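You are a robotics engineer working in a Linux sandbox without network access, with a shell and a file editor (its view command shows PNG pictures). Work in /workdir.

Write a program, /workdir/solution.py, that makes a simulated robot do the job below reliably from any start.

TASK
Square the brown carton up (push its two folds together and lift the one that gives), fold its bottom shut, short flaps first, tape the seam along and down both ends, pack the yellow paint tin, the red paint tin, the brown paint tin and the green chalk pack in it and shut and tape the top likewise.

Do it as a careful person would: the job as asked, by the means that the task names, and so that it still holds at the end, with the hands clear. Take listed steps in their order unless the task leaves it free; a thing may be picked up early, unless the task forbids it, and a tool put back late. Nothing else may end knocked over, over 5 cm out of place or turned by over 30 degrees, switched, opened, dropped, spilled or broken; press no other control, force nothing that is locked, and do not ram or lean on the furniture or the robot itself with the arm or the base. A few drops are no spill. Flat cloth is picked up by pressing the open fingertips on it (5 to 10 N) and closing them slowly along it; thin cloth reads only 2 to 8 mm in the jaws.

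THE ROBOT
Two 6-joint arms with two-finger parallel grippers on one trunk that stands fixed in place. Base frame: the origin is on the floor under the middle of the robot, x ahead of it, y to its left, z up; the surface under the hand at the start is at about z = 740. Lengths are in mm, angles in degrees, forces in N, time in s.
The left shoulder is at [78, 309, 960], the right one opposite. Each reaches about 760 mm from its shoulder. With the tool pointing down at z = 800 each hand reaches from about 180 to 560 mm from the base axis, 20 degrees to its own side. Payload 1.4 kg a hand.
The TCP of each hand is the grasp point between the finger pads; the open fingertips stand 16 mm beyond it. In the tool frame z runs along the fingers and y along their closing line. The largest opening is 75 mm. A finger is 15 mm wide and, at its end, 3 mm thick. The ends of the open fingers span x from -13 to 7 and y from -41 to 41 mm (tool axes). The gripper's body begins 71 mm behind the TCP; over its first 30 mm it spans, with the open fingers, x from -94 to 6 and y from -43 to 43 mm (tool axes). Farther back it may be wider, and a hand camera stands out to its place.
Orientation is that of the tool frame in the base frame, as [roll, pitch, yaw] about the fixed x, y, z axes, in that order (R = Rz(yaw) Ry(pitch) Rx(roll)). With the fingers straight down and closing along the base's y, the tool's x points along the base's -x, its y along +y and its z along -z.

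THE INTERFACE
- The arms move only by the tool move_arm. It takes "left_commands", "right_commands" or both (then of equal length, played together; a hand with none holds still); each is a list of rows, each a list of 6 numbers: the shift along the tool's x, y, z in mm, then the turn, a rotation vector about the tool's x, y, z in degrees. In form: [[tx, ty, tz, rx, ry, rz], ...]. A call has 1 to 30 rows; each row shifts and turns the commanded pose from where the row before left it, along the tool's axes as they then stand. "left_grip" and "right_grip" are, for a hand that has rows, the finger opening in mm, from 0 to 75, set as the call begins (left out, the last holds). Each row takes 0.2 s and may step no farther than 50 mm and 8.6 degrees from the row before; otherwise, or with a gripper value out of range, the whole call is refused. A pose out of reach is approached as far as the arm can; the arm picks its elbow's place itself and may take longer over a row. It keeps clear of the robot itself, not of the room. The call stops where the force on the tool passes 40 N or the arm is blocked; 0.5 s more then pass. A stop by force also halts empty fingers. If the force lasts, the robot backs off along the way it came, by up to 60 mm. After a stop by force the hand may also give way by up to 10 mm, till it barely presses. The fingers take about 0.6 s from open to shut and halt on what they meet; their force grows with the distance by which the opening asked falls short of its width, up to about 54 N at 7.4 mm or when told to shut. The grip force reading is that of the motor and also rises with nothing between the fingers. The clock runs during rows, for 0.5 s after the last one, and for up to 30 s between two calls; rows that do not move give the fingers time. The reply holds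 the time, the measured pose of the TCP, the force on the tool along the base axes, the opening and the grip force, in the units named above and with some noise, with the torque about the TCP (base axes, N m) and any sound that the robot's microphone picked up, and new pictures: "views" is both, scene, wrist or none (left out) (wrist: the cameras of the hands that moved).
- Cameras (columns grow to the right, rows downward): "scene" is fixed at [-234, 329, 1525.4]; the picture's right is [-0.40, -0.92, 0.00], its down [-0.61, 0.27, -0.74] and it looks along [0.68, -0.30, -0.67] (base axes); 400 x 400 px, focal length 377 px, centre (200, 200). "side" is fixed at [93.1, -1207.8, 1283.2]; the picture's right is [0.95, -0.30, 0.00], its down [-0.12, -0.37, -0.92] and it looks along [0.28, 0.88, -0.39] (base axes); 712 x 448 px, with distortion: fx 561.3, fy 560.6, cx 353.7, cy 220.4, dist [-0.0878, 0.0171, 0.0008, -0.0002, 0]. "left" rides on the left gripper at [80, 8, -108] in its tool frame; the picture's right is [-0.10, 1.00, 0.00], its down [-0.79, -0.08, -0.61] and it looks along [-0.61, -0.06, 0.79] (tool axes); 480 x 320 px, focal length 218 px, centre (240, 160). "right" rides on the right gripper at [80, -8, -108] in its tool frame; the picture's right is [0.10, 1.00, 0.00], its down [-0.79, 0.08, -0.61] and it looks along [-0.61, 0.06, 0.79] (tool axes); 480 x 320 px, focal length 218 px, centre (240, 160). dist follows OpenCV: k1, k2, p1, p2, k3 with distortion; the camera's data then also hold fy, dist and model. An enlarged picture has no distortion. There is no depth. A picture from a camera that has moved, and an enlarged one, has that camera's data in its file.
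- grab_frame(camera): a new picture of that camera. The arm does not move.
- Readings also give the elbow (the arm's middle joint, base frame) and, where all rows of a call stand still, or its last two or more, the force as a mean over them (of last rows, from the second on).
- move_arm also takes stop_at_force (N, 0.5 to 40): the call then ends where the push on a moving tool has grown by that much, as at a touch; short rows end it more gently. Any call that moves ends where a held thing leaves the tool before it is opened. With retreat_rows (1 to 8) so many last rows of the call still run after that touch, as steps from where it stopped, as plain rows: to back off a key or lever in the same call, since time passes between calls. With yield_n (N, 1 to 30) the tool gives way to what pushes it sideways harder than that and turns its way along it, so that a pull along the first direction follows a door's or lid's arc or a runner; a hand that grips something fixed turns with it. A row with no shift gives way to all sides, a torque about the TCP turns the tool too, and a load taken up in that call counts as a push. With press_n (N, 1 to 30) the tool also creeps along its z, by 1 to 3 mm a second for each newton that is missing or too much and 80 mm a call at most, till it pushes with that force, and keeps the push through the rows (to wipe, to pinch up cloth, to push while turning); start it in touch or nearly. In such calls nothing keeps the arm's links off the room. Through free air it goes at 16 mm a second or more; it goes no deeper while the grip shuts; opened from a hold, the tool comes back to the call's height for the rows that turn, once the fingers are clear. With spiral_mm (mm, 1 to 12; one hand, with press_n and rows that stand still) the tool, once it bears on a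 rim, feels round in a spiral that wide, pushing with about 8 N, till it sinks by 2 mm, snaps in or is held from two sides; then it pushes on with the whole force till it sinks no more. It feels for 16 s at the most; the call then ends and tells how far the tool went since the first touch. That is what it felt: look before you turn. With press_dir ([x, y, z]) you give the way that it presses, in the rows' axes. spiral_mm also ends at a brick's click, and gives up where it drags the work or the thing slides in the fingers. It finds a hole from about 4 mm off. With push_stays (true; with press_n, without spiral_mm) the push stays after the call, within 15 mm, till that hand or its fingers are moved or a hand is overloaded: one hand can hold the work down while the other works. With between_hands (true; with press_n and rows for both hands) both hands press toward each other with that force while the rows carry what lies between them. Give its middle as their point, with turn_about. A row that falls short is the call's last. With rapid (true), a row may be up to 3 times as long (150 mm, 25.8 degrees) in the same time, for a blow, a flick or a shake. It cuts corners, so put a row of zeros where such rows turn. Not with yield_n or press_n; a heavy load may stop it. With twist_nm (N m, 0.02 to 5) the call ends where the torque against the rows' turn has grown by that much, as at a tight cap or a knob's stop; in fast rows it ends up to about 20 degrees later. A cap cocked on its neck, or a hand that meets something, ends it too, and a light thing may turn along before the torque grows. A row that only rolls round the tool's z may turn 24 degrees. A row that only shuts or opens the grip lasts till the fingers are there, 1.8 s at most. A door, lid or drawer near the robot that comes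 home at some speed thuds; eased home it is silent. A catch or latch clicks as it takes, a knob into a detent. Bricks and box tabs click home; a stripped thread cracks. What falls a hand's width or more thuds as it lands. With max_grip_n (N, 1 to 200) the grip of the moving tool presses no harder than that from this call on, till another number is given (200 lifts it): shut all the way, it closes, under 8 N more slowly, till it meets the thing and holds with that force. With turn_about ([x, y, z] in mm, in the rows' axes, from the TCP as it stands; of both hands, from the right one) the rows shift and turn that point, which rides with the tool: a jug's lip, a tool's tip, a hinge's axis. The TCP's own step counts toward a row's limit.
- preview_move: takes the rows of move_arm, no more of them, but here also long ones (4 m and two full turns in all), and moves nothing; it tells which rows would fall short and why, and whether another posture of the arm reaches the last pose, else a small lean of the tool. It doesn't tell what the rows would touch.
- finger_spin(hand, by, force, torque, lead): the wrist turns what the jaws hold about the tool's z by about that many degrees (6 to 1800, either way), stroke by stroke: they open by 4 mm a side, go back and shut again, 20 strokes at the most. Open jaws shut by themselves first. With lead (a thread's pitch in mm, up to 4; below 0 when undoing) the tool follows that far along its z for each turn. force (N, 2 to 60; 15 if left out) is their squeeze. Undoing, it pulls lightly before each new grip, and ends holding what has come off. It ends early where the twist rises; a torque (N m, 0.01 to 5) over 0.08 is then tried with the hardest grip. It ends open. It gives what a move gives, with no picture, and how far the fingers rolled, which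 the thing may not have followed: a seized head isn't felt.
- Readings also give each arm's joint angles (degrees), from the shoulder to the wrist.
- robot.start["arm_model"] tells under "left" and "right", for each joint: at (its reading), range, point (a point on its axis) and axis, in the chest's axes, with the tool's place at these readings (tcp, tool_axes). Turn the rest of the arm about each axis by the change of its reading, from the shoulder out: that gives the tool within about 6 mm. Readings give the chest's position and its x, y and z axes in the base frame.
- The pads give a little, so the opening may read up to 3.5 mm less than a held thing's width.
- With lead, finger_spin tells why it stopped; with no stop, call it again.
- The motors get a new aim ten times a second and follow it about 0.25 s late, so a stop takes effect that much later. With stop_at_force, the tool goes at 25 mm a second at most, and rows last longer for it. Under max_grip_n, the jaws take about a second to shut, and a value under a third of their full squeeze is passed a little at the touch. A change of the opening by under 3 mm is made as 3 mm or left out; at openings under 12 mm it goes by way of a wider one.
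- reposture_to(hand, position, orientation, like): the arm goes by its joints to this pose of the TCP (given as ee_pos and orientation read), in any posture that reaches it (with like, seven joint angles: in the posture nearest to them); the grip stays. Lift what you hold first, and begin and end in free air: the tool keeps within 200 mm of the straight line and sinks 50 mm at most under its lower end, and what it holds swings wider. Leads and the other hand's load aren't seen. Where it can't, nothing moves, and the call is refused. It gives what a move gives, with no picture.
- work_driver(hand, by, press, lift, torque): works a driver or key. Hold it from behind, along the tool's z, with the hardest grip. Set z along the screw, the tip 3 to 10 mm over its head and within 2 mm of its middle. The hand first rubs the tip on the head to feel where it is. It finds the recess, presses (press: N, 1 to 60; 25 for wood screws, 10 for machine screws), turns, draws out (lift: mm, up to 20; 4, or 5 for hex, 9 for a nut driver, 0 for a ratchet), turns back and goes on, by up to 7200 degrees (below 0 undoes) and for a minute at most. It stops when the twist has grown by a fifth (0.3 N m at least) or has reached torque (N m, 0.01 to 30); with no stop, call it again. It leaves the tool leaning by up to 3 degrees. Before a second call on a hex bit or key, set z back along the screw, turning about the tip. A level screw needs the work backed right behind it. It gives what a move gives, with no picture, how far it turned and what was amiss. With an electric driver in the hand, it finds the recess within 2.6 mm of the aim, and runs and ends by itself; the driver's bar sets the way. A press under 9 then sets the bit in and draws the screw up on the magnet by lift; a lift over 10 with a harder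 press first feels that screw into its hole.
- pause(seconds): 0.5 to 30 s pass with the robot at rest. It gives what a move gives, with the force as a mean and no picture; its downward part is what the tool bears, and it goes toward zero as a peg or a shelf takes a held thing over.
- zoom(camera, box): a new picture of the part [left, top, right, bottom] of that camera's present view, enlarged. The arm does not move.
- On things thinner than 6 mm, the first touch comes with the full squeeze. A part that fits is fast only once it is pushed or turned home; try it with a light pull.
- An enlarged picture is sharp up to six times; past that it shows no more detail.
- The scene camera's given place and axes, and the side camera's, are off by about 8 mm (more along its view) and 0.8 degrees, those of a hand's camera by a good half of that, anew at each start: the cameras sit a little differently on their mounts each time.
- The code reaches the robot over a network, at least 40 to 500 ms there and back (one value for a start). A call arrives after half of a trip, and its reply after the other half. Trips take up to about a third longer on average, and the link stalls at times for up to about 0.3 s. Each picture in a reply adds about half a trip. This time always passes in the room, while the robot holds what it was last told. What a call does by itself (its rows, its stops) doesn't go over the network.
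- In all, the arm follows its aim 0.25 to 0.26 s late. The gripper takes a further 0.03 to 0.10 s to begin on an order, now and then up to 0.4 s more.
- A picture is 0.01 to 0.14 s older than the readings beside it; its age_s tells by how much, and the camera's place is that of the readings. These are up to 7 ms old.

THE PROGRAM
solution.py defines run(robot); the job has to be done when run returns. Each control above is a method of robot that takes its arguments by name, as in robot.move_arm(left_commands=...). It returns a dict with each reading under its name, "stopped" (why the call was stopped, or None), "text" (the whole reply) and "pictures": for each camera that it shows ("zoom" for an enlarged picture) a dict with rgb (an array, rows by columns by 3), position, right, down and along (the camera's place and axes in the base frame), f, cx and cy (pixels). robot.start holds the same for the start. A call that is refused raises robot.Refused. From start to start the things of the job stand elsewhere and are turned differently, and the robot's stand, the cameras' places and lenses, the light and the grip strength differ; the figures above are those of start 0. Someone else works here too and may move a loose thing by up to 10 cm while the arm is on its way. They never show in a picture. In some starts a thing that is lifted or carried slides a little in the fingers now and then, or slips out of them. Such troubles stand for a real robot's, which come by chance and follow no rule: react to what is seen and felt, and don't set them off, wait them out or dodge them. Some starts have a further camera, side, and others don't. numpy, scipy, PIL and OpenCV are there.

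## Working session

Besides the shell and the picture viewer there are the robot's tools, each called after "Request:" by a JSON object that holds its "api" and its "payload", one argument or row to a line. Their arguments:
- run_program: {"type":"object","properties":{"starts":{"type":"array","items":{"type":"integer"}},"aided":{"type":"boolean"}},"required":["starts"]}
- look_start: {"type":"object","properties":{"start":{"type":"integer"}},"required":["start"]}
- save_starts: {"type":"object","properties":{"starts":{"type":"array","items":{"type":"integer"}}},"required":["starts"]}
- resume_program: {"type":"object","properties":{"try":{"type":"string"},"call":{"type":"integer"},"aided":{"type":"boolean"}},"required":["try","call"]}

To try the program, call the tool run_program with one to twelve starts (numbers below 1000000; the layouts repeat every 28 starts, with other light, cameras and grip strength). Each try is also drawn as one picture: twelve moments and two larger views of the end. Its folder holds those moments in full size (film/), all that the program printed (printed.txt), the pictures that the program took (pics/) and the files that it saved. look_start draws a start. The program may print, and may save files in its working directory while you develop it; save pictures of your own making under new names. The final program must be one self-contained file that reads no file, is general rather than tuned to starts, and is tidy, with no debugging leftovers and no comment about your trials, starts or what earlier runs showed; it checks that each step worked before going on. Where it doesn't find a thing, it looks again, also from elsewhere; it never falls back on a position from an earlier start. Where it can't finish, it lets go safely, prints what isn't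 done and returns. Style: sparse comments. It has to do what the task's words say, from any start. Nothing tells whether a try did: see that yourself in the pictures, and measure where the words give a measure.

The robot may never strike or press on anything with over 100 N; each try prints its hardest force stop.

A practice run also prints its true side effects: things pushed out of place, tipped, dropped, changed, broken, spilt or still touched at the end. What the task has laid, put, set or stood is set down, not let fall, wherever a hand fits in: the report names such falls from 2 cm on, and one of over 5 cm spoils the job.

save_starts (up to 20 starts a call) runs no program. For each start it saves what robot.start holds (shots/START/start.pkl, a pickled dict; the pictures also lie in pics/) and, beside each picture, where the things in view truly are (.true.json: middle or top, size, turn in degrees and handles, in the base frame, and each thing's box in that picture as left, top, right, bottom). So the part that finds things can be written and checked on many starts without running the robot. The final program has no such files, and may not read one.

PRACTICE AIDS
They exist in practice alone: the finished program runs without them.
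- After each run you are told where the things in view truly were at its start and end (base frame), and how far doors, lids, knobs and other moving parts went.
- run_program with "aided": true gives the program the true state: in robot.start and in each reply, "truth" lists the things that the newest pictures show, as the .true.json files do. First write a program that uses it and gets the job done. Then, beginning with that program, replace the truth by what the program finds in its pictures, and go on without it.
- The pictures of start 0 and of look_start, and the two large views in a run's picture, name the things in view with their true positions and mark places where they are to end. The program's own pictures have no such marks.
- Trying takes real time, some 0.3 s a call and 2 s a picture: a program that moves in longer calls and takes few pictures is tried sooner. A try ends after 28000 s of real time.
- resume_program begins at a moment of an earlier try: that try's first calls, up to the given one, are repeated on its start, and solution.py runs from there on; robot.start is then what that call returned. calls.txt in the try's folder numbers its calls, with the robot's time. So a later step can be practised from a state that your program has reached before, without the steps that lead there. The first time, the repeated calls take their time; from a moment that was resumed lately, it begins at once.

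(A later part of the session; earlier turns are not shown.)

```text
truly, at the start (base frame, mm): brown carton middle [410.0, -172.0, 742.0], turned -63.0 degrees; yellow paint tin middle [373.0, 165.0, 759.0], turned 62.0 degrees; brown carton inside top [371.0, -192.0, 813.0], turned -63.0 degrees; red paint tin middle [485.0, 96.0, 759.0], turned -162.0 degrees; brown paint tin middle [391.0, 65.0, 759.0], turned 37.0 degrees; green chalk pack middle [667.0, 80.0, 753.0], turned 6.0 degrees; brown carton left bottom flap middle [323.0, -182.0, 748.0], turned to 0.0 degrees (shut 90.0, open 0.0); brown carton front bottom flap middle [334.0, -211.0, 742.0], turned to 0.0 degrees (shut 90.0, open 0.0); brown carton left wall middle [397.0, -145.0, 748.0], turned to 2.0 degrees (shut 90.0, open 0.0); brown carton back bottom flap middle [397.0, -335.0, 751.0], turned to 0.0 degrees (shut 90.0, open 0.0); brown carton left top flap middle [470.0, -107.0, 748.0], turned to 0.0 degrees (shut 90.0, open 0.0); brown carton front top flap middle [487.0, -132.0, 742.0], turned to 0.0 degrees (shut 90.0, open 0.0); brown carton back wall middle [474.0, -296.0, 751.0], turned to 178.0 degrees (shut 90.0, open 0.0); brown carton right bottom flap middle [414.0, -361.0, 744.0], turned to -0.0 degrees (shut 90.0, open 0.0); brown carton right wall middle [488.0, -323.0, 744.0], turned to 2.0 degrees (shut 90.0, open 0.0); brown carton back top flap middle [551.0, -257.0, 751.0], turned to 0.0 degrees (shut 90.0, open 0.0)
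truly, at the end (base frame, mm): brown carton middle [523.0, 5.0, 792.0], turned -26.0 degrees; yellow paint tin middle [510.0, -114.0, 766.0], turned 109.0 degrees; brown carton inside top [492.0, -60.0, 748.0], turned -26.0 degrees; red paint tin middle [476.0, -12.0, 766.0], turned 139.0 degrees; brown paint tin middle [546.0, -45.0, 766.0], turned -22.0 degrees; green chalk pack middle [447.0, -73.0, 760.0], turned 64.0 degrees; brown carton back wall middle [466.0, -127.0, 792.0], turned to 92.8 degrees (shut 90.0, open 0.0); brown carton back top flap middle [482.0, -95.0, 843.0], turned to 90.1 degrees (shut 90.0, open 0.0); red tape gun middle [512.0, -596.0, 769.0], turned -15.0 degrees; brown carton left top flap middle [436.0, -31.0, 839.0], turned to 90.0 degrees (shut 90.0, open 0.0); brown carton right top flap middle [553.0, -92.0, 839.0], turned to 90.0 degrees (shut 90.0, open 0.0)
truly, parts that move: brown carton left bottom flap turns from 90 (shut) to 0 (open) degrees: 0 at the start, 0 to 136.4 on the way, 89.7 at the end; brown carton front bottom flap turns from 90 (shut) to 0 (open) degrees: 0 at the start, -1.8 to 90.3 on the way, 90 at the end; brown carton left wall turns from 90 (shut) to 0 (open) degrees: 2 at the start, 2 to 135 on the way, 87.2 at the end; brown carton back bottom flap turns from 90 (shut) to 0 (open) degrees: 0 at the start, -18.8 to 90.3 on the way, 90 at the end; brown carton left top flap turns from 90 (shut) to 0 (open) degrees: 0 at the start, 0 to 137.7 on the way, 90 at the end; brown carton front top flap turns from 90 (shut) to 0 (open) degrees: 0 at the start, 0 to 90.3 on the way, 90.3 at the end; brown carton back wall turns from 90 (shut) to 0 (open) degrees: 178 at the start, 45 to 178 on the way, 92.8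 at the end; brown carton right bottom flap turns from 90 (shut) to 0 (open) degrees: -0 at the start, -0 to 132.5 on the way, 89.7 at the end
The carton is packed and taped shut.

start 165: the program ran to its end; ended at 2124 s after 1055 calls; force stops 0; side effects: none; picture: runs/137_start165/film.png
truly, at the start (base frame, mm): brown carton middle [446.0, -42.0, 742.0], turned -90.0 degrees; yellow paint tin middle [543.0, 288.0, 759.0], turned -73.0 degrees; brown carton inside top [402.0, -42.0, 813.0], turned -90.0 degrees; red paint tin middle [284.0, 329.0, 759.0], turned -76.0 degrees; brown paint tin middle [351.0, 206.0, 759.0], turned -119.0 degrees; green chalk pack middle [421.0, 353.0, 753.0], turned -150.0 degrees; brown carton left bottom flap middle [364.0, -12.0, 748.0], turned to 0.0 degrees (shut 90.0, open 0.0); brown carton front bottom flap middle [360.0, -42.0, 742.0], turned to 0.0 degrees (shut 90.0, open 0.0); brown carton back bottom flap middle [360.0, -182.0, 751.0], turned to 0.0 degrees (shut 90.0, open 0.0); brown carton left wall middle [446.0, -11.0, 748.0], turned to 2.0 degrees (shut 90.0, open 0.0); brown carton right bottom flap middle [364.0, -212.0, 744.0], turned to -0.0 degrees (shut 90.0, open 0.0); brown carton back wall middle [447.0, -181.0, 751.0], turned to 178.0 degrees (shut 90.0, open 0.0); brown carton left top flap middle [529.0, -11.0, 748.0], turned to 0.0 degrees (shut 90.0, open 0.0); brown carton front top flap middle [533.0, -41.0, 742.0], turned to 0.0 degrees (shut 90.0, open 0.0); brown carton back top flap middle [533.0, -181.0, 751.0], turned to 0.0 degrees (shut 90.0, open 0.0); red tape gun middle [429.0, -395.0, 769.0], turned 17.0 degrees
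truly, at the end (base frame, mm): brown carton middle [490.0, 0.0, 792.0], turned -34.0 degrees; yellow paint tin middle [461.0, -115.0, 766.0], turned -47.0 degrees; brown carton inside top [449.0, -59.0, 748.0], turned -34.0 degrees; red paint tin middle [441.0, -9.0, 766.0], turned 159.0 degrees; brown paint tin middle [506.0, -50.0, 766.0], turned 133.0 degrees; green chalk pack middle [404.0, -66.0, 760.0], turned -125.0 degrees; red tape gun middle [432.0, -394.0, 769.0], turned 17.0 degrees; brown carton back top flap middle [434.0, -92.0, 843.0], turned to 90.1 degrees (shut 90.0, open 0.0); brown carton back wall middle [414.0, -122.0, 792.0], turned to 92.8 degrees (shut 90.0, open 0.0); brown carton right top flap middle [506.0, -100.0, 839.0], turned to 90.0 degrees (shut 90.0, open 0.0); brown carton left top flap middle [398.0, -22.0, 839.0], turned to 90.0 degrees (shut 90.0, open 0.0)
truly, parts that move: brown carton left bottom flap turns from 90 (shut) to 0 (open) degrees: 0 at the start, 0 to 152.7 on the way, 89.7 at the end; brown carton front bottom flap turns from 90 (shut) to 0 (open) degrees: 0 at the start, -1.3 to 90.3 on the way, 90 at the end; brown carton back bottom flap turns from 90 (shut) to 0 (open) degrees: 0 at the start, -19.7 to 90.3 on the way, 90 at the end; brown carton left wall turns from 90 (shut) to 0 (open) degrees: 2 at the start, 2 to 135 on the way, 87.2 at the end; brown carton right bottom flap turns from 90 (shut) to 0 (open) degrees: -0 at the start, -0 to 136.1 on the way, 89.7 at the end; brown carton back wall turns from 90 (shut) to 0 (open) degrees: 178 at the start, 45 to 178 on the way, 92.8 at the end; brown carton left top flap turns from 90 (shut) to 0 (open) degrees: 0 at the start, 0 to 137.9 on the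 way, 90 at the end; brown carton front top flap turns from 90 (shut) to 0 (open) degrees: 0 at the start, -0.3 to 90.3 on the way, 90.3 at the end
The carton is packed and taped shut.

start 166: the program ran to its end; ended at 2064 s after 1122 calls; force stops 0; side effects: none; picture: runs/137_start166/film.png
truly, at the start (base frame, mm): brown carton middle [402.0, -84.0, 742.0], turned -96.0 degrees; yellow paint tin middle [597.0, 287.0, 759.0], turned 5.0 degrees; brown carton inside top [357.0, -79.0, 813.0], turned -96.0 degrees; red paint tin middle [446.0, 190.0, 759.0], turned 86.0 degrees; brown paint tin middle [513.0, 114.0, 759.0], turned -83.0 degrees; green chalk pack middle [359.0, 308.0, 753.0], turned 71.0 degrees; brown carton front bottom flap middle [316.0, -75.0, 742.0], turned to 0.0 degrees (shut 90.0, open 0.0); brown carton left bottom flap middle [323.0, -45.0, 748.0], turned to 0.0 degrees (shut 90.0, open 0.0); brown carton back bottom flap middle [301.0, -214.0, 751.0], turned to 0.0 degrees (shut 90.0, open 0.0); brown carton left wall middle [405.0, -54.0, 748.0], turned to 2.0 degrees (shut 90.0, open 0.0); brown carton back wall middle [387.0, -223.0, 751.0], turned to 178.0 degrees (shut 90.0, open 0.0); brown carton right bottom flap middle [302.0, -244.0, 744.0], turned to -0.0 degrees (shut 90.0, open 0.0); brown carton right wall middle [384.0, -253.0, 744.0], turned to 2.0 degrees (shut 90.0, open 0.0); brown carton left top flap middle [487.0, -62.0, 748.0], turned to 0.0 degrees (shut 90.0, open 0.0); brown carton front top flap middle [488.0, -93.0, 742.0], turned to 0.0 degrees (shut 90.0, open 0.0); brown carton back top flap middle [473.0, -232.0, 751.0], turned to 0.0 degrees (shut 90.0, open 0.0)
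truly, at the end (base frame, mm): brown carton middle [502.0, -2.0, 792.0], turned -37.0 degrees; yellow paint tin middle [466.0, -113.0, 766.0], turned 30.0 degrees; brown carton inside top [459.0, -59.0, 748.0], turned -37.0 degrees; red paint tin middle [454.0, -6.0, 766.0], turned 17.0 degrees; brown paint tin middle [512.0, -52.0, 766.0], turned 178.0 degrees; green chalk pack middle [412.0, -64.0, 760.0], turned -127.0 degrees; red tape gun middle [493.0, -470.0, 769.0], turned 4.0 degrees; brown carton back top flap middle [442.0, -92.0, 843.0], turned to 90.0 degrees (shut 90.0, open 0.0); brown carton back wall middle [421.0, -121.0, 792.0], turned to 92.8 degrees (shut 90.0, open 0.0); brown carton right top flap middle [513.0, -102.0, 839.0], turned to 90.0 degrees (shut 90.0, open 0.0); brown carton right wall middle [543.0, -123.0, 792.0], turned to 87.2 degrees (shut 90.0, open 0.0); brown carton left top flap middle [409.0, -20.0, 839.0], turned to 90.0 degrees (shut 90.0, open 0.0)
truly, parts that move: brown carton front bottom flap turns from 90 (shut) to 0 (open) degrees: 0 at the start, -0.8 to 90.4 on the way, 90 at the end; brown carton left bottom flap turns from 90 (shut) to 0 (open) degrees: 0 at the start, 0 to 151 on the way, 89.7 at the end; brown carton back bottom flap turns from 90 (shut) to 0 (open) degrees: 0 at the start, -17.4 to 90.3 on the way, 90 at the end; brown carton left wall turns from 90 (shut) to 0 (open) degrees: 2 at the start, 2 to 135 on the way, 87.2 at the end; brown carton back wall turns from 90 (shut) to 0 (open) degrees: 178 at the start, 45 to 178 on the way, 92.8 at the end; brown carton right bottom flap turns from 90 (shut) to 0 (open) degrees: -0 at the start, -0 to 136.9 on the way, 89.7 at the end; brown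 carton right wall turns from 90 (shut) to 0 (open) degrees: 2 at the start, 2 to 135 on the way, 87.2 at the end; brown carton left top flap turns from 90 (shut) to 0 (open) degrees: 0 at the start, 0 to 137.8 on the way, 90 at the end
The carton is packed and taped shut.

start 167: the program ran to its end; ended at 2165 s after 1065 calls; force stops 0; side effects: none; picture: runs/137_start167/film.png
truly, at the start (base frame, mm): yellow paint tin middle [460.0, 284.0, 759.0], turned -92.0 degrees; brown carton inside top [411.0, -193.0, 813.0], turned -66.0 degrees; red paint tin middle [390.0, -5.0, 759.0], turned -99.0 degrees; brown paint tin middle [444.0, 182.0, 759.0], turned -39.0 degrees; green chalk pack middle [536.0, 22.0, 753.0], turned -137.0 degrees; brown carton left bottom flap middle [365.0, -181.0, 748.0], turned to 0.0 degrees (shut 90.0, open 0.0); brown carton front bottom flap middle [373.0, -210.0, 742.0], turned to 0.0 degrees (shut 90.0, open 0.0); brown carton left wall middle [440.0, -147.0, 748.0], turned to 2.0 degrees (shut 90.0, open 0.0); brown carton left top flap middle [515.0, -113.0, 748.0], turned to 0.0 degrees (shut 90.0, open 0.0); brown carton front top flap middle [531.0, -139.0, 742.0], turned to 0.0 degrees (shut 90.0, open 0.0); brown carton back bottom flap middle [430.0, -337.0, 751.0], turned to 0.0 degrees (shut 90.0, open 0.0); brown carton back wall middle [509.0, -302.0, 751.0], turned to 178.0 degrees (shut 90.0, open 0.0); brown carton right bottom flap middle [446.0, -363.0, 744.0], turned to -0.0 degrees (shut 90.0, open 0.0); brown carton back top flap middle [588.0, -267.0, 751.0], turned to 0.0 degrees (shut 90.0, open 0.0)
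truly, at the end (base frame, mm): brown carton middle [511.0, 2.0, 792.0], turned -28.0 degrees; yellow paint tin middle [497.0, -114.0, 766.0], turned -49.0 degrees; brown carton inside top [478.0, -62.0, 748.0], turned -28.0 degrees; red paint tin middle [465.0, -11.0, 766.0], turned -133.0 degrees; brown paint tin middle [533.0, -41.0, 766.0], turned -137.0 degrees; green chalk pack middle [436.0, -75.0, 760.0], turned -117.0 degrees; red tape gun middle [532.0, -520.0, 769.0], turned 31.0 degrees; brown carton back wall middle [451.0, -128.0, 792.0], turned to 92.8 degrees (shut 90.0, open 0.0); brown carton back top flap middle [467.0, -97.0, 843.0], turned to 90.1 degrees (shut 90.0, open 0.0); brown carton left top flap middle [423.0, -31.0, 839.0], turned to 90.0 degrees (shut 90.0, open 0.0); brown carton right top flap middle [539.0, -95.0, 839.0], turned to 90.0 degrees (shut 90.0, open 0.0)
truly, parts that move: brown carton left bottom flap turns from 90 (shut) to 0 (open) degrees: 0 at the start, 0 to 137.6 on the way, 89.7 at the end; brown carton front bottom flap turns from 90 (shut) to 0 (open) degrees: 0 at the start, -0.5 to 90.3 on the way, 90 at the end; brown carton left wall turns from 90 (shut) to 0 (open) degrees: 2 at the start, 2 to 135 on the way, 87.2 at the end; brown carton left top flap turns from 90 (shut) to 0 (open) degrees: 0 at the start, 0 to 137.8 on the way, 90 at the end; brown carton front top flap turns from 90 (shut) to 0 (open) degrees: 0 at the start, -0.2 to 90.3 on the way, 90.3 at the end; brown carton back bottom flap turns from 90 (shut) to 0 (open) degrees: 0 at the start, -21.8 to 90.3 on the way, 90 at the end; brown carton back wall turns from 90 (shut) to 0 (open) degrees: 178 at the start, 45 to 178 on the way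, 92.8 at the end; brown carton right bottom flap turns from 90 (shut) to 0 (open) degrees: -0 at the start, -0 to 134.2 on the way, 89.7 at the end
The carton is packed and taped shut.

start 168: the program ran to its end; ended at 2578 s after 1453 calls; force stops 0; side effects: none; picture: runs/137_start168/film.png
truly, at the start (base frame, mm): yellow paint tin middle [368.0, 18.0, 759.0], turned 62.0 degrees; brown carton inside top [350.0, -192.0, 813.0], turned -110.0 degrees; red paint tin middle [369.0, 192.0, 759.0], turned 145.0 degrees; brown paint tin middle [469.0, 87.0, 759.0], turned 75.0 degrees; green chalk pack middle [279.0, 107.0, 753.0], turned -117.0 degrees; brown carton front bottom flap middle [311.0, -178.0, 742.0], turned to 0.0 degrees (shut 90.0, open 0.0); brown carton left bottom flap middle [325.0, -151.0, 748.0], turned to 0.0 degrees (shut 90.0, open 0.0); brown carton back bottom flap middle [262.0, -309.0, 751.0], turned to 0.0 degrees (shut 90.0, open 0.0); brown carton left wall middle [402.0, -180.0, 748.0], turned to 2.0 degrees (shut 90.0, open 0.0); brown carton back wall middle [343.0, -339.0, 751.0], turned to 178.0 degrees (shut 90.0, open 0.0); brown carton right bottom flap middle [255.0, -338.0, 744.0], turned to -0.0 degrees (shut 90.0, open 0.0); brown carton right wall middle [332.0, -367.0, 744.0], turned to 2.0 degrees (shut 90.0, open 0.0); brown carton left top flap middle [479.0, -209.0, 748.0], turned to 0.0 degrees (shut 90.0, open 0.0); brown carton front top flap middle [472.0, -238.0, 742.0], turned to 0.0 degrees (shut 90.0, open 0.0); brown carton back top flap middle [423.0, -369.0, 751.0], turned to 0.0 degrees (shut 90.0, open 0.0); brown carton right top flap middle [409.0, -396.0, 744.0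], turned to -0.0 degrees (shut 90.0, open 0.0)
truly, at the end (base frame, mm): brown carton middle [461.0, 195.0, 792.0], turned -17.0 degrees; yellow paint tin middle [470.0, 77.0, 766.0], turned 120.0 degrees; brown carton inside top [440.0, 127.0, 748.0], turned -17.0 degrees; red paint tin middle [429.0, 174.0, 766.0], turned 80.0 degrees; brown paint tin middle [493.0, 154.0, 766.0], turned -6.0 degrees; green chalk pack middle [398.0, 106.0, 760.0], turned 73.0 degrees; brown carton left top flap middle [380.0, 147.0, 839.0], turned to 90.0 degrees (shut 90.0, open 0.0); brown carton front top flap middle [450.0, 161.0, 843.0], turned to 90.3 degrees (shut 90.0, open 0.0); brown carton left wall middle [345.0, 155.0, 792.0], turned to 87.3 degrees (shut 90.0, open 0.0); red tape gun middle [452.0, -593.0, 769.0], turned -11.0 degrees; brown carton back top flap middle [435.0, 90.0, 843.0], turned to 90.0 degrees (shut 90.0, open 0.0); brown carton left bottom flap middle [380.0, 147.0, 745.0], turned to 89.7 degrees (shut 90.0, open 0.0); brown carton front bottom flap middle [450.0, 161.0, 742.0], turned to 90.0 degrees (shut 90.0, open 0.0); brown carton right top flap middle [505.0, 105.0, 839.0], turned to 90.0 degrees (shut 90.0, open 0.0); brown carton back wall middle [424.0, 56.0, 792.0], turned to 92.7 degrees (shut 90.0, open 0.0); brown carton back bottom flap middle [435.0, 90.0, 742.0], turned to 90.0 degrees (shut 90.0, open 0.0)
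truly, parts that move: brown carton front bottom flap turns from 90 (shut) to 0 (open) degrees: 0 at the start, -1.4 to 90.3 on the way, 90 at the end; brown carton left bottom flap turns from 90 (shut) to 0 (open) degrees: 0 at the start, 0 to 138.2 on the way, 89.7 at the end; brown carton back bottom flap turns from 90 (shut) to 0 (open) degrees: 0 at the start, -19.5 to 90.3 on the way, 90 at the end; brown carton left wall turns from 90 (shut) to 0 (open) degrees: 2 at the start, 2 to 135.1 on the way, 87.3 at the end; brown carton back wall turns from 90 (shut) to 0 (open) degrees: 178 at the start, 45 to 178 on the way, 92.7 at the end; brown carton right bottom flap turns from 90 (shut) to 0 (open) degrees: -0 at the start, -0 to 137 on the way, 89.7 at the end; brown carton right wall turns from 90 (shut) to 0 (open) degrees: 2 at the start, 2 to 135.1 on the way, 87.3 at the end; brown carton left top flap turns from 90 (shut) to 0 (open) degrees: 0 at the start, 0 to 158.1 on the way, 90 at the end
The carton is packed and taped shut.

start 169: the program ran to its end; ended at 2193 s after 1087 calls; force stops 0; side effects: none; picture: runs/137_start169/film.png
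truly, at the start (base frame, mm): brown carton middle [385.0, -263.0, 742.0], turned -16.0 degrees; yellow paint tin middle [330.0, 47.0, 759.0], turned -167.0 degrees; brown carton inside top [373.0, -306.0, 813.0], turned -16.0 degrees; red paint tin middle [389.0, -61.0, 759.0], turned 134.0 degrees; brown paint tin middle [468.0, 123.0, 759.0], turned 118.0 degrees; green chalk pack middle [378.0, 167.0, 753.0], turned 123.0 degrees; brown carton left wall middle [356.0, -255.0, 748.0], turned to 2.0 degrees (shut 90.0, open 0.0); brown carton left bottom flap middle [333.0, -334.0, 748.0], turned to 0.0 degrees (shut 90.0, open 0.0); brown carton left top flap middle [380.0, -175.0, 748.0], turned to 0.0 degrees (shut 90.0, open 0.0); brown carton front bottom flap middle [361.0, -346.0, 742.0], turned to 0.0 degrees (shut 90.0, open 0.0); brown carton front top flap middle [410.0, -180.0, 742.0], turned to 0.0 degrees (shut 90.0, open 0.0); brown carton back wall middle [519.0, -303.0, 751.0], turned to 178.0 degrees (shut 90.0, open 0.0); brown carton back bottom flap middle [495.0, -385.0, 751.0], turned to 0.0 degrees (shut 90.0, open 0.0); brown carton back top flap middle [544.0, -220.0, 751.0], turned to 0.0 degrees (shut 90.0, open 0.0); brown carton right bottom flap middle [525.0, -390.0, 744.0], turned to -0.0 degrees (shut 90.0, open 0.0); brown carton right top flap middle [572.0, -232.0, 744.0], turned to -0.0 degrees (shut 90.0, open 0.0)
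truly, at the end (base frame, mm): brown carton middle [523.0, 13.0, 792.0], turned -26.0 degrees; yellow paint tin middle [509.0, -110.0, 766.0], turned -69.0 degrees; brown carton inside top [492.0, -52.0, 748.0], turned -26.0 degrees; red paint tin middle [477.0, -3.0, 766.0], turned 10.0 degrees; brown paint tin middle [542.0, -39.0, 766.0], turned 57.0 degrees; green chalk pack middle [450.0, -67.0, 760.0], turned -116.0 degrees; red tape gun middle [485.0, -562.0, 769.0], turned -12.0 degrees; brown carton back wall middle [467.0, -120.0, 792.0], turned to 92.8 degrees (shut 90.0, open 0.0); brown carton back top flap middle [483.0, -87.0, 843.0], turned to 90.0 degrees (shut 90.0, open 0.0); brown carton left top flap middle [436.0, -24.0, 839.0], turned to 90.0 degrees (shut 90.0, open 0.0); brown carton right top flap middle [554.0, -83.0, 839.0], turned to 90.0 degrees (shut 90.0, open 0.0)
truly, parts that move: brown carton left wall turns from 90 (shut) to 0 (open) degrees: 2 at the start, 2 to 135 on the way, 87.2 at the end; brown carton left bottom flap turns from 90 (shut) to 0 (open) degrees: 0 at the start, 0 to 135.7 on the way, 89.7 at the end; brown carton left top flap turns from 90 (shut) to 0 (open) degrees: 0 at the start, 0 to 137.8 on the way, 90 at the end; brown carton front bottom flap turns from 90 (shut) to 0 (open) degrees: 0 at the start, -0.6 to 90.3 on the way, 90 at the end; brown carton front top flap turns from 90 (shut) to 0 (open) degrees: 0 at the start, -0.7 to 90.3 on the way, 90.3 at the end; brown carton back wall turns from 90 (shut) to 0 (open) degrees: 178 at the start, 45 to 178 on the way, 92.8 at the end; brown carton back bottom flap turns from 90 (shut) to 0 (open) degrees: 0 at the start, -18.4 to 90.3 on the way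, 90 at the end; brown carton back top flap turns from 90 (shut) to 0 (open) degrees: 0 at the start, -1 to 90.3 on the way, 90 at the end
The carton is packed and taped shut.
```

```bash
cd /workdir; cmp solution.py scratch/final_v4.py && echo same; cat scratch/mont131.py; ls runs/137_start160 runs/137_start160/film; head -c 900 runs/137_start160/calls.txt; echo; for s in 139 154 160 161 162 163 164 165 166 167 168 169; do echo == $s $(wc -l < runs/137_start$s/calls.txt); grep -i -n "thud\|leav\|left the\|slip\|stopp\|block\|sound" runs/137_start$s/calls.txt | cut -c1-200 | head -8; done
```

```text
same
import glob,os,cv2,numpy as np
def num(p): return int(os.path.basename(p).split('_')[0])
tiles=[]
for s in range(136,148):
    if s==139: continue
    ps=sorted(glob.glob(f'runs/131_start{s}/pics/*.png'),key=num)
    i=max(k for k,p in enumerate(ps) if p.endswith('_left.png'))
    row=[]
    for p in (ps[i],ps[min(i+2,len(ps)-1)]):
        im=cv2.imread(p)[0:240,60:420].copy()
        cv2.putText(im,f'{s} {os.path.basename(p)}',(4,16),0,0.5,(0,0,255),1)
        row.append(im)
    tiles.append(np.hstack(row))
tiles.append(np.zeros_like(tiles[0]))
cv2.imwrite('scratch/m131a.png',np.vstack([np.hstack(tiles[k:k+2]) for k in range(0,6,2)]))
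cv2.imwrite('scratch/m131b.png',np.vstack([np.hstack(tiles[k:k+2]) for k in range(6,12,2)]))
ps=sorted(glob.glob('runs/131_start139/pics/*.png'),key=num)[-12:]
t=[]
for p in ps:
    im=cv2.resize(cv2.imread(p),(420,280)); cv2.putText(im,os.path.basename(p),(4,16),0,0.5,(0,0,255),1); t.append(im)
cv2.imwrite('scratch/m139.png',np.vstack([np.hstack(t[k:k+4]) for k in range(0,12,4)]))
runs/137_start160:
calls.txt
film
film.png
pics
printed.txt
solution.py

runs/137_start160/film:
00_0s.png
01_62s.png
02_113s.png
03_229s.png
04_354s.png
05_557s.png
06_767s.png
07_947s.png
08_1168s.png
09_1596s.png
10_1967s.png
11_2362s.png
1 1.4 s move_arm
2 4.0 s move_arm
3 5.5 s move_arm
4 5.9 s grab_frame
5 8.5 s move_arm
6 8.9 s grab_frame
7 12.9 s move_arm
8 13.3 s grab_frame
9 17.3 s move_arm
10 18.8 s move_arm
11 19.2 s grab_frame
12 21.8 s move_arm
13 22.2 s grab_frame
14 26.2 s move_arm
15 26.7 s grab_frame
16 30.6 s move_arm
17 34.7 s move_arm
18 35.1 s grab_frame
19 38.9 s move_arm
20 39.4 s grab_frame
21 45.8 s move_arm
22 46.2 s grab_frame
23 50.4 s move_arm
24 50.9 s grab_frame
25 55.3 s move_arm
26 55.7 s grab_frame
27 62.1 s move_arm
28 68.7 s move_arm
29 69.1 s grab_frame
30 72.9 s move_arm
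31 73.3 s grab_frame
32 78.3 s move_arm
33 78.8 s grab_frame
34 84.8 s move_arm
35 85.2 s grab_frame
36 90.0 s move_arm
37 90.4 s grab_frame
38 95.2 s move_arm
39 101.5 s move_arm
40 102.0 s grab_frame
41 104.2 s move_arm
42 104.6 s grab_frame
43 106.2 s move_arm
44 107.3 s move_arm
45 108.5 s move_arm
46 109.6 s move_a
== 139 1106
== 154 1088
== 160 1118
== 161 1123
== 162 1143
== 163 1126
== 164 1085
== 165 1055
== 166 1122
== 167 1065
== 168 1453
== 169 1087
```

```bash
cd /workdir; cat > scratch/mont137.py <<'E'
import glob,os,cv2,numpy as np
def num(p): return int(os.path.basename(p).split('_')[0])
S=[139,154]+list(range(160,170))
tiles=[]
for s in S:
    ps=sorted(glob.glob(f'runs/137_start{s}/pics/*.png'),key=num)
    i=max(k for k,p in enumerate(ps) if p.endswith('_left.png'))
    row=[]
    for p in (ps[i],ps[min(i+2,len(ps)-1)]):
        im=cv2.imread(p)[0:240,60:420].copy()
        cv2.putText(im,f'{s} {os.path.basename(p)}',(4,16),0,0.5,(0,0,255),1)
        row.append(im)
    tiles.append(np.hstack(row))
cv2.imwrite('scratch/m137a.png',np.vstack([np.hstack(tiles[k:k+2]) for k in range(0,6,2)]))
cv2.imwrite('scratch/m137b.png',np.vstack([np.hstack(tiles[k:k+2]) for k in range(6,12,2)]))
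E
python scratch/mont137.py; for s in 139 154 168; do cat runs/137_start$s/printed.txt; done; cmp <(head -700 runs/131_start139/calls.txt) <(head -700 runs/137_start139/calls.txt); cmp runs/133_start154/calls.txt runs/137_start154/calls.txt
```

```text
The carton is packed and taped shut.
The carton is packed and taped shut.
The carton is packed and taped shut.
/dev/fd/63 /dev/fd/62 differ: byte 5, line 1
runs/133_start154/calls.txt runs/137_start154/calls.txt differ: byte 150, line 9
```

View /workdir/scratch/m137a.png

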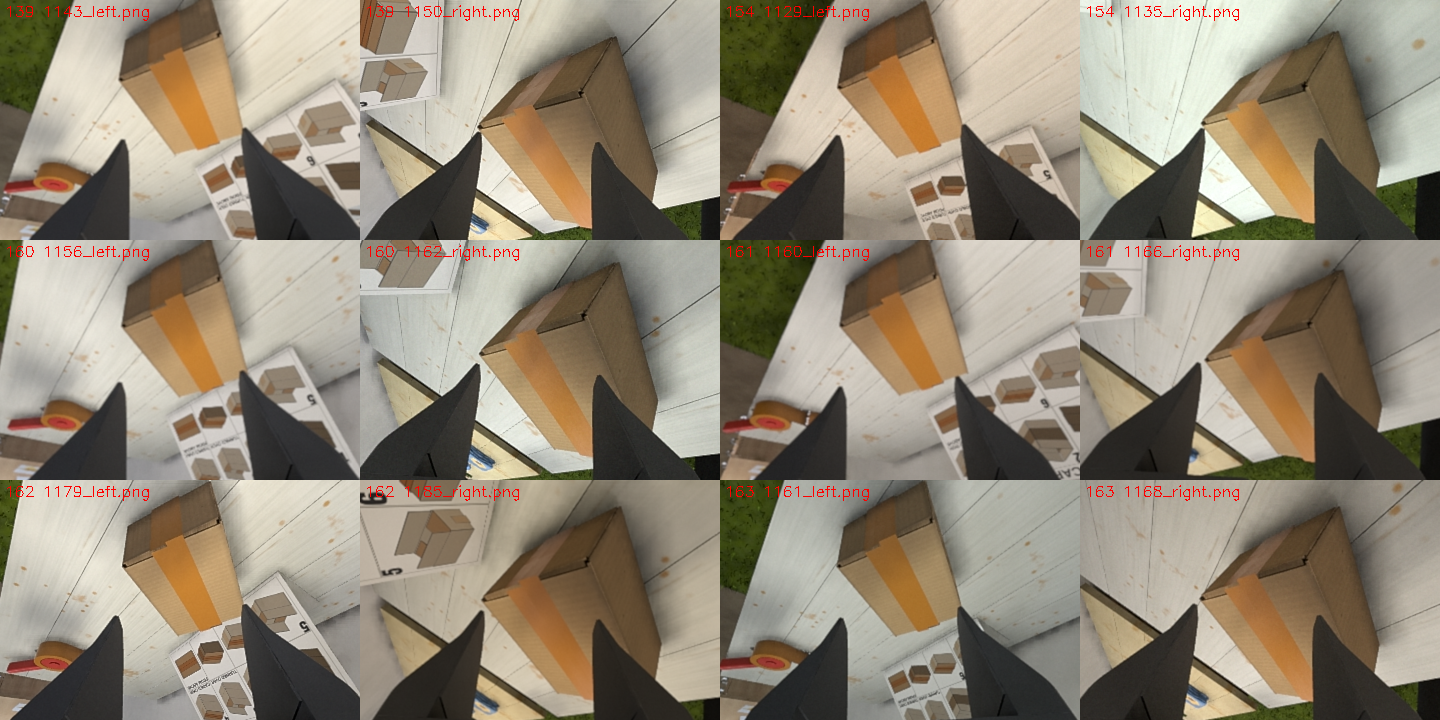

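View /workdir/scratch/m137b.png

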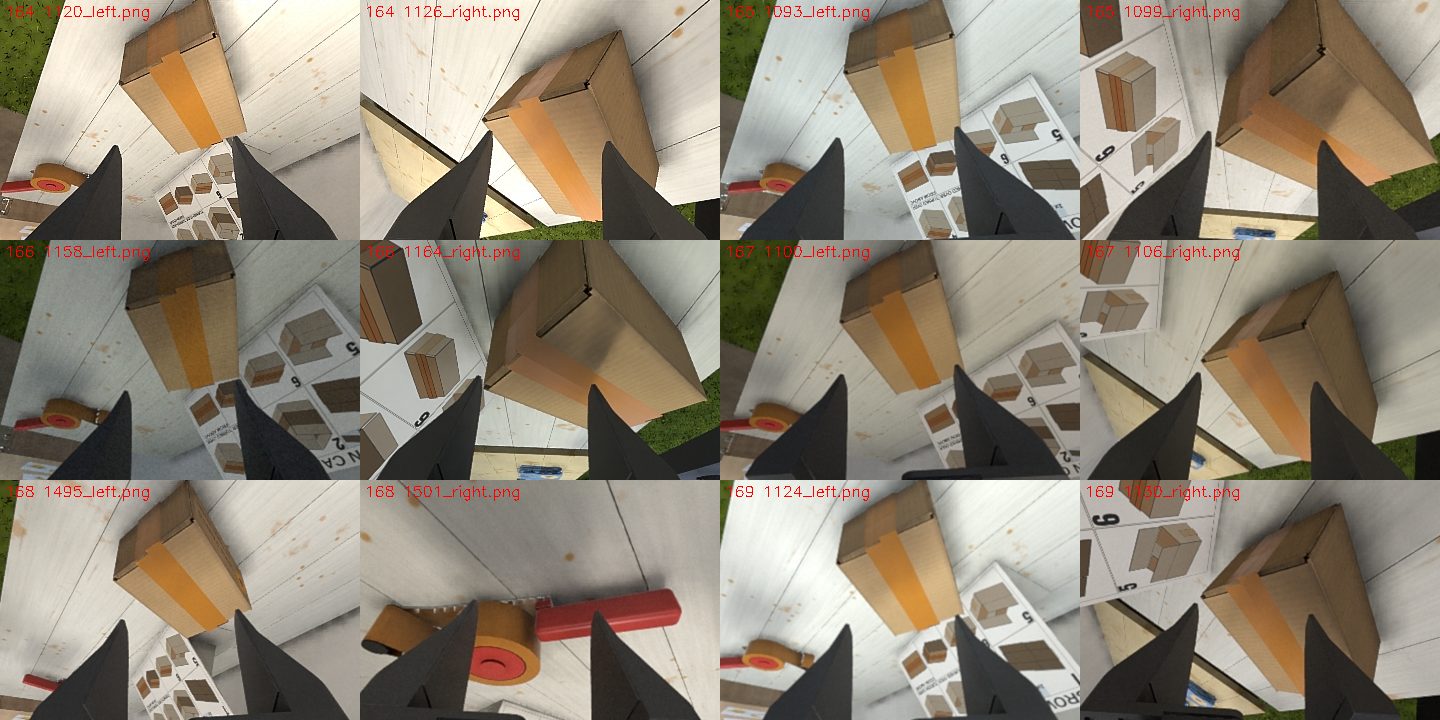

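View /workdir/runs/137_start168/film.png

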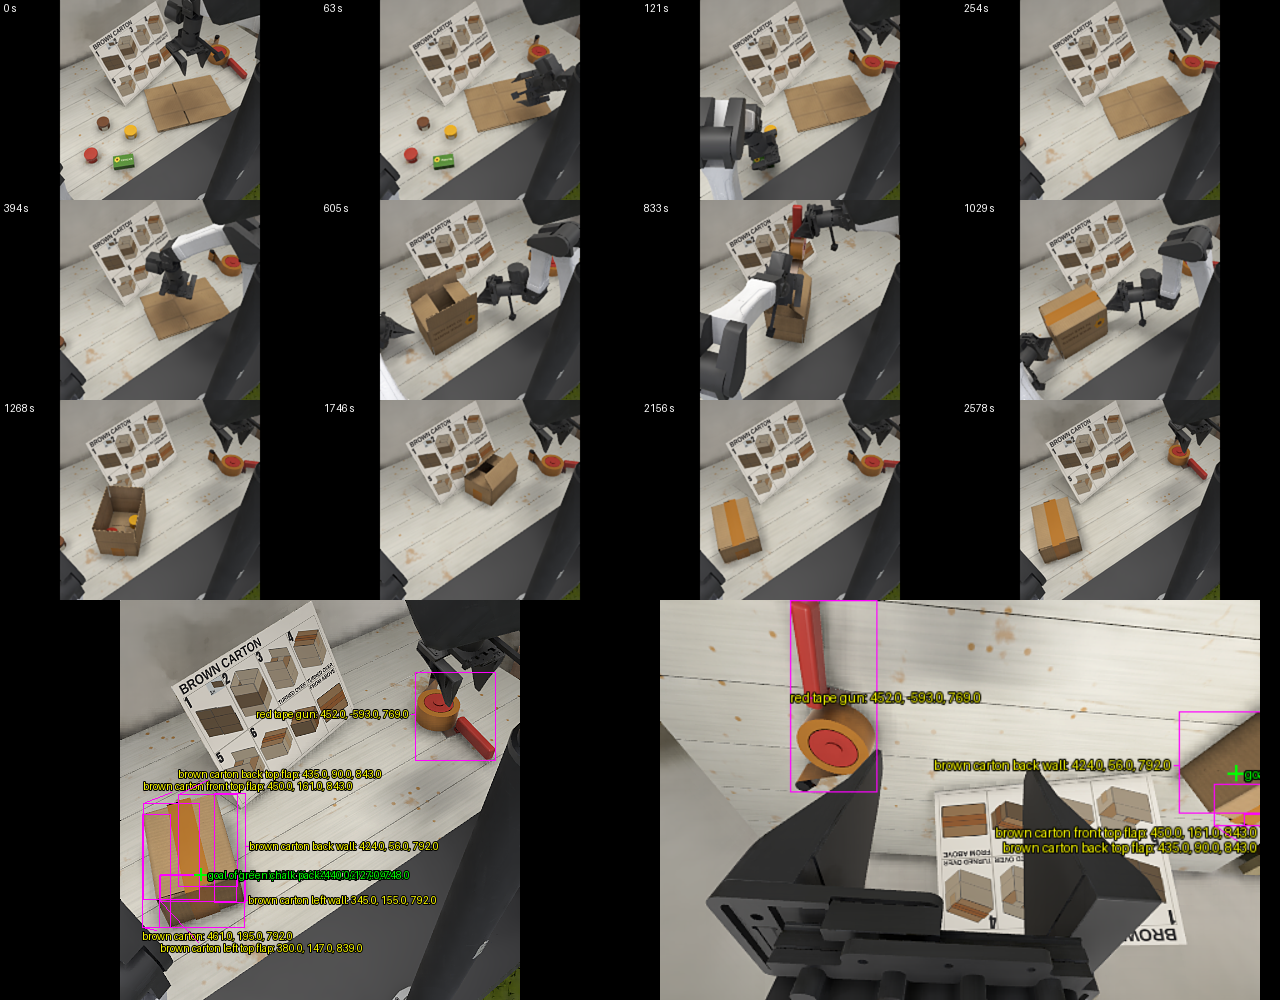

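```bash
cd /workdir; awk '$2>2050' runs/137_start168/calls.txt | awk '{printf "%s:%s:%s ", $1,$2,substr($4,1,1)}' | fold -w 220 | head -40; echo; ls runs/137_start168/pics/*.png | sed 's/.*pics.//' | sort -n | awk -F_ '$1>900' | tr '\n' ' '; ls runs/137_start168/film
```

```text
1116:2050.6:m 1117:2051.4:m 1118:2052.2:m 1119:2053.0:m 1120:2054.8:m 1121:2056.1:m 1122:2057.1:m 1123:2058.1:m 1124:2059.1:m 1125:2060.5:m 1126:2061.5:m 1127:2062.6:m 1128:2063.8:m 1129:2065.0:m 1130:2066.4:m 1131:2067.
6:m 1132:2068.8:m 1133:2069.9:m 1134:2071.2:m 1135:2073.8:m 1136:2075.5:m 1137:2077.5:m 1138:2079.5:m 1139:2081.7:m 1140:2083.7:m 1141:2085.7:m 1142:2087.7:m 1143:2089.7:m 1144:2091.3:m 1145:2093.5:m 1146:2094.2:m 1147:2
095.0:m 1148:2095.8:m 1149:2096.6:m 1150:2097.4:m 1151:2100.4:m 1152:2101.8:m 1153:2103.4:m 1154:2104.6:m 1155:2105.6:m 1156:2106.6:m 1157:2107.8:m 1158:2108.6:m 1159:2109.3:m 1160:2110.1:m 1161:2110.9:m 1162:2111.7:m 11
63:2112.5:m 1164:2114.3:m 1165:2115.9:m 1166:2117.8:m 1167:2121.4:m 1168:2123.0:m 1169:2129.7:m 1170:2134.1:m 1171:2135.3:m 1172:2136.1:m 1173:2136.9:m 1174:2137.7:m 1175:2138.5:m 1176:2139.2:m 1177:2140.4:m 1178:2141.2:
m 1179:2143.0:m 1180:2144.6:m 1181:2144.7:g 1182:2151.0:m 1183:2153.2:m 1184:2153.5:g 1185:2155.5:m 1186:2159.2:m 1187:2159.2:g 1188:2162.5:m 1189:2171.9:m 1190:2172.0:g 1191:2173.6:m 1192:2173.7:g 1193:2174.8:m 1194:217
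5.6:m 1195:2176.3:m 1196:2177.1:m 1197:2177.9:m 1198:2178.7:m 1199:2179.9:m 1200:2181.7:m 1201:2181.8:g 1202:2183.4:m 1203:2190.2:m 1204:2194.4:m 1205:2195.3:m 1206:2196.0:m 1207:2196.8:m 1208:2197.6:m 1209:2198.4:m 1210
:2198.4:g 1211:2201.0:m 1212:2201.8:m 1213:2202.5:m 1214:2203.3:m 1215:2204.1:m 1216:2204.9:m 1217:2208.3:m 1218:2210.8:m 1219:2212.6:m 1220:2213.5:m 1221:2214.4:m 1222:2215.2:m 1223:2215.9:m 1224:2216.7:m 1225:2218.6:m 
1226:2219.8:m 1227:2220.8:m 1228:2221.8:m 1229:2222.7:m 1230:2224.2:m 1231:2225.3:m 1232:2226.5:m 1233:2227.5:m 1234:2228.7:m 1235:2230.3:m 1236:2231.5:m 1237:2232.8:m 1238:2233.9:m 1239:2235.2:m 1240:2237.7:m 1241:2239.
5:m 1242:2241.5:m 1243:2243.5:m 1244:2245.5:m 1245:2247.5:m 1246:2249.5:m 1247:2251.4:m 1248:2253.4:m 1249:2255.0:m 1250:2257.2:m 1251:2258.0:m 1252:2258.8:m 1253:2259.6:m 1254:2260.4:m 1255:2261.2:m 1256:2264.2:m 1257:2
265.6:m 1258:2267.2:m 1259:2268.4:m 1260:2269.3:m 1261:2270.4:m 1262:2271.6:m 1263:2272.4:m 1264:2273.2:m 1265:2274.0:m 1266:2274.8:m 1267:2275.6:m 1268:2276.3:m 1269:2278.2:m 1270:2279.7:m 1271:2281.5:m 1272:2284.4:m 12
73:2286.0:m 1274:2292.7:m 1275:2297.1:m 1276:2298.3:m 1277:2299.1:m 1278:2299.9:m 1279:2300.6:m 1280:2301.4:m 1281:2302.2:m 1282:2303.4:m 1283:2304.2:m 1284:2306.0:m 1285:2307.6:m 1286:2307.6:g 1287:2313.9:m 1288:2316.2:
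m 1289:2316.2:g 1290:2318.3:m 1291:2321.9:m 1292:2322.0:g 1293:2325.2:m 1294:2334.3:m 1295:2334.4:g 1296:2336.1:m 1297:2336.1:g 1298:2337.2:m 1299:2338.1:m 1300:2338.8:m 1301:2339.6:m 1302:2340.5:m 1303:2341.3:m 1304:234
2.5:m 1305:2344.3:m 1306:2344.4:g 1307:2346.1:m 1308:2353.0:m 1309:2357.2:m 1310:2358.2:m 1311:2359.0:m 1312:2359.7:m 1313:2360.5:m 1314:2361.4:m 1315:2361.5:g 1316:2364.0:m 1317:2364.8:m 1318:2365.6:m 1319:2366.3:m 1320
:2369.8:m 1321:2372.1:m 1322:2373.9:m 1323:2374.7:m 1324:2375.5:m 1325:2376.4:m 1326:2377.2:m 1327:2378.0:m 1328:2379.8:m 1329:2381.0:m 1330:2382.2:m 1331:2383.2:m 1332:2384.2:m 1333:2385.6:m 1334:2386.8:m 1335:2388.0:m 
1336:2389.0:m 1337:2390.2:m 1338:2391.7:m 1339:2392.9:m 1340:2394.1:m 1341:2395.2:m 1342:2396.5:m 1343:2399.1:m 1344:2400.9:m 1345:2402.9:m 1346:2404.9:m 1347:2406.8:m 1348:2408.8:m 1349:2410.8:m 1350:2412.8:m 1351:2414.
8:m 1352:2416.4:m 1353:2418.6:m 1354:2419.4:m 1355:2420.2:m 1356:2421.0:m 1357:2421.9:m 1358:2422.7:m 1359:2425.8:m 1360:2427.2:m 1361:2428.8:m 1362:2429.9:m 1363:2430.9:m 1364:2431.9:m 1365:2433.1:m 1366:2433.9:m 1367:2
434.7:m 1368:2435.5:m 1369:2436.9:m 1370:2438.0:m 1371:2439.0:m 1372:2440.0:m 1373:2441.0:m 1374:2442.6:m 1375:2444.0:m 1376:2445.4:m 1377:2447.9:m 1378:2450.9:m 1379:2455.4:m 1380:2462.3:m 1381:2466.2:m 1382:2467.6:m 13
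83:2468.7:m 1384:2469.5:m 1385:2470.2:m 1386:2471.1:m 1387:2471.9:m 1388:2473.1:m 1389:2473.9:m 1390:2475.7:m 1391:2477.4:m 1392:2477.5:g 1393:2483.8:m 1394:2486.0:m 1395:2486.1:g 1396:2488.3:m 1397:2491.9:m 1398:2492.0:
g 1399:2495.2:m 1400:2502.1:m 1401:2502.2:g 1402:2507.7:m 1403:2511.1:m 1404:2511.2:g 1405:2512.8:m 1406:2512.9:g 1407:2514.0:m 1408:2514.9:m 1409:2515.7:m 1410:2516.4:m 1411:2517.2:m 1412:2518.0:m 1413:2519.2:m 1414:252
1.0:m 1415:2522.6:m 1416:2525.8:m 1417:2527.5:m 1418:2528.3:m 1419:2529.7:m 1420:2531.1:m 1421:2533.5:m 1422:2534.3:r 1423:2536.8:m 1424:2536.8:g 1425:2539.0:m 1426:2542.6:m 1427:2542.7:g 1428:2546.0:m 1429:2549.5:m 1430
:2549.6:g 1431:2550.4:m 1432:2554.4:m 1433:2554.5:g 1434:2557.0:m 1435:2557.1:g 1436:2558.8:m 1437:2558.9:g 1438:2559.9:m 1439:2560.7:m 1440:2561.5:m 1441:2562.7:m 1442:2564.6:m 1443:2566.2:m 1444:2567.6:m 1445:2568.7:m 
1446:2569.5:m 1447:2570.3:m 1448:2571.7:m 1449:2572.5:m 1450:2574.2:m 1451:2576.0:m 1452:2576.1:g 1453:2578.4:m 
916_left.png 919_right.png 939_left.png 942_right.png 964_left.png 967_right.png 970_left.png 973_right.png 995_left.png 998_right.png 1001_left.png 1005_right.png 1023_left.png 1026_right.png 1042_left.png 1045_right.png 1049_right.png 1051_right.png 1057_right.png 1066_right.png 1143_right.png 1146_left.png 1149_right.png 1152_right.png 1154_right.png 1162_right.png 1171_right.png 1248_right.png 1251_left.png 1255_right.png 1258_right.png 1260_right.png 1269_right.png 1278_right.png 1355_right.png 1358_left.png 1361_right.png 1364_right.png 1366_right.png 1375_right.png 1384_right.png 1462_right.png 1465_left.png 1468_right.png 1471_right.png 1474_right.png 1476_right.png 1495_left.png 1498_right.png 1501_right.png 1504_right.png 1506_right.png 1508_right.png 1523_right.png 00_0s.png
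01_63s.png
02_121s.png
03_254s.png
04_394s.png
05_605s.png
06_833s.png
07_1029s.png
08_1268s.png
09_1746s.png
10_2156s.png
11_2578s.png
```

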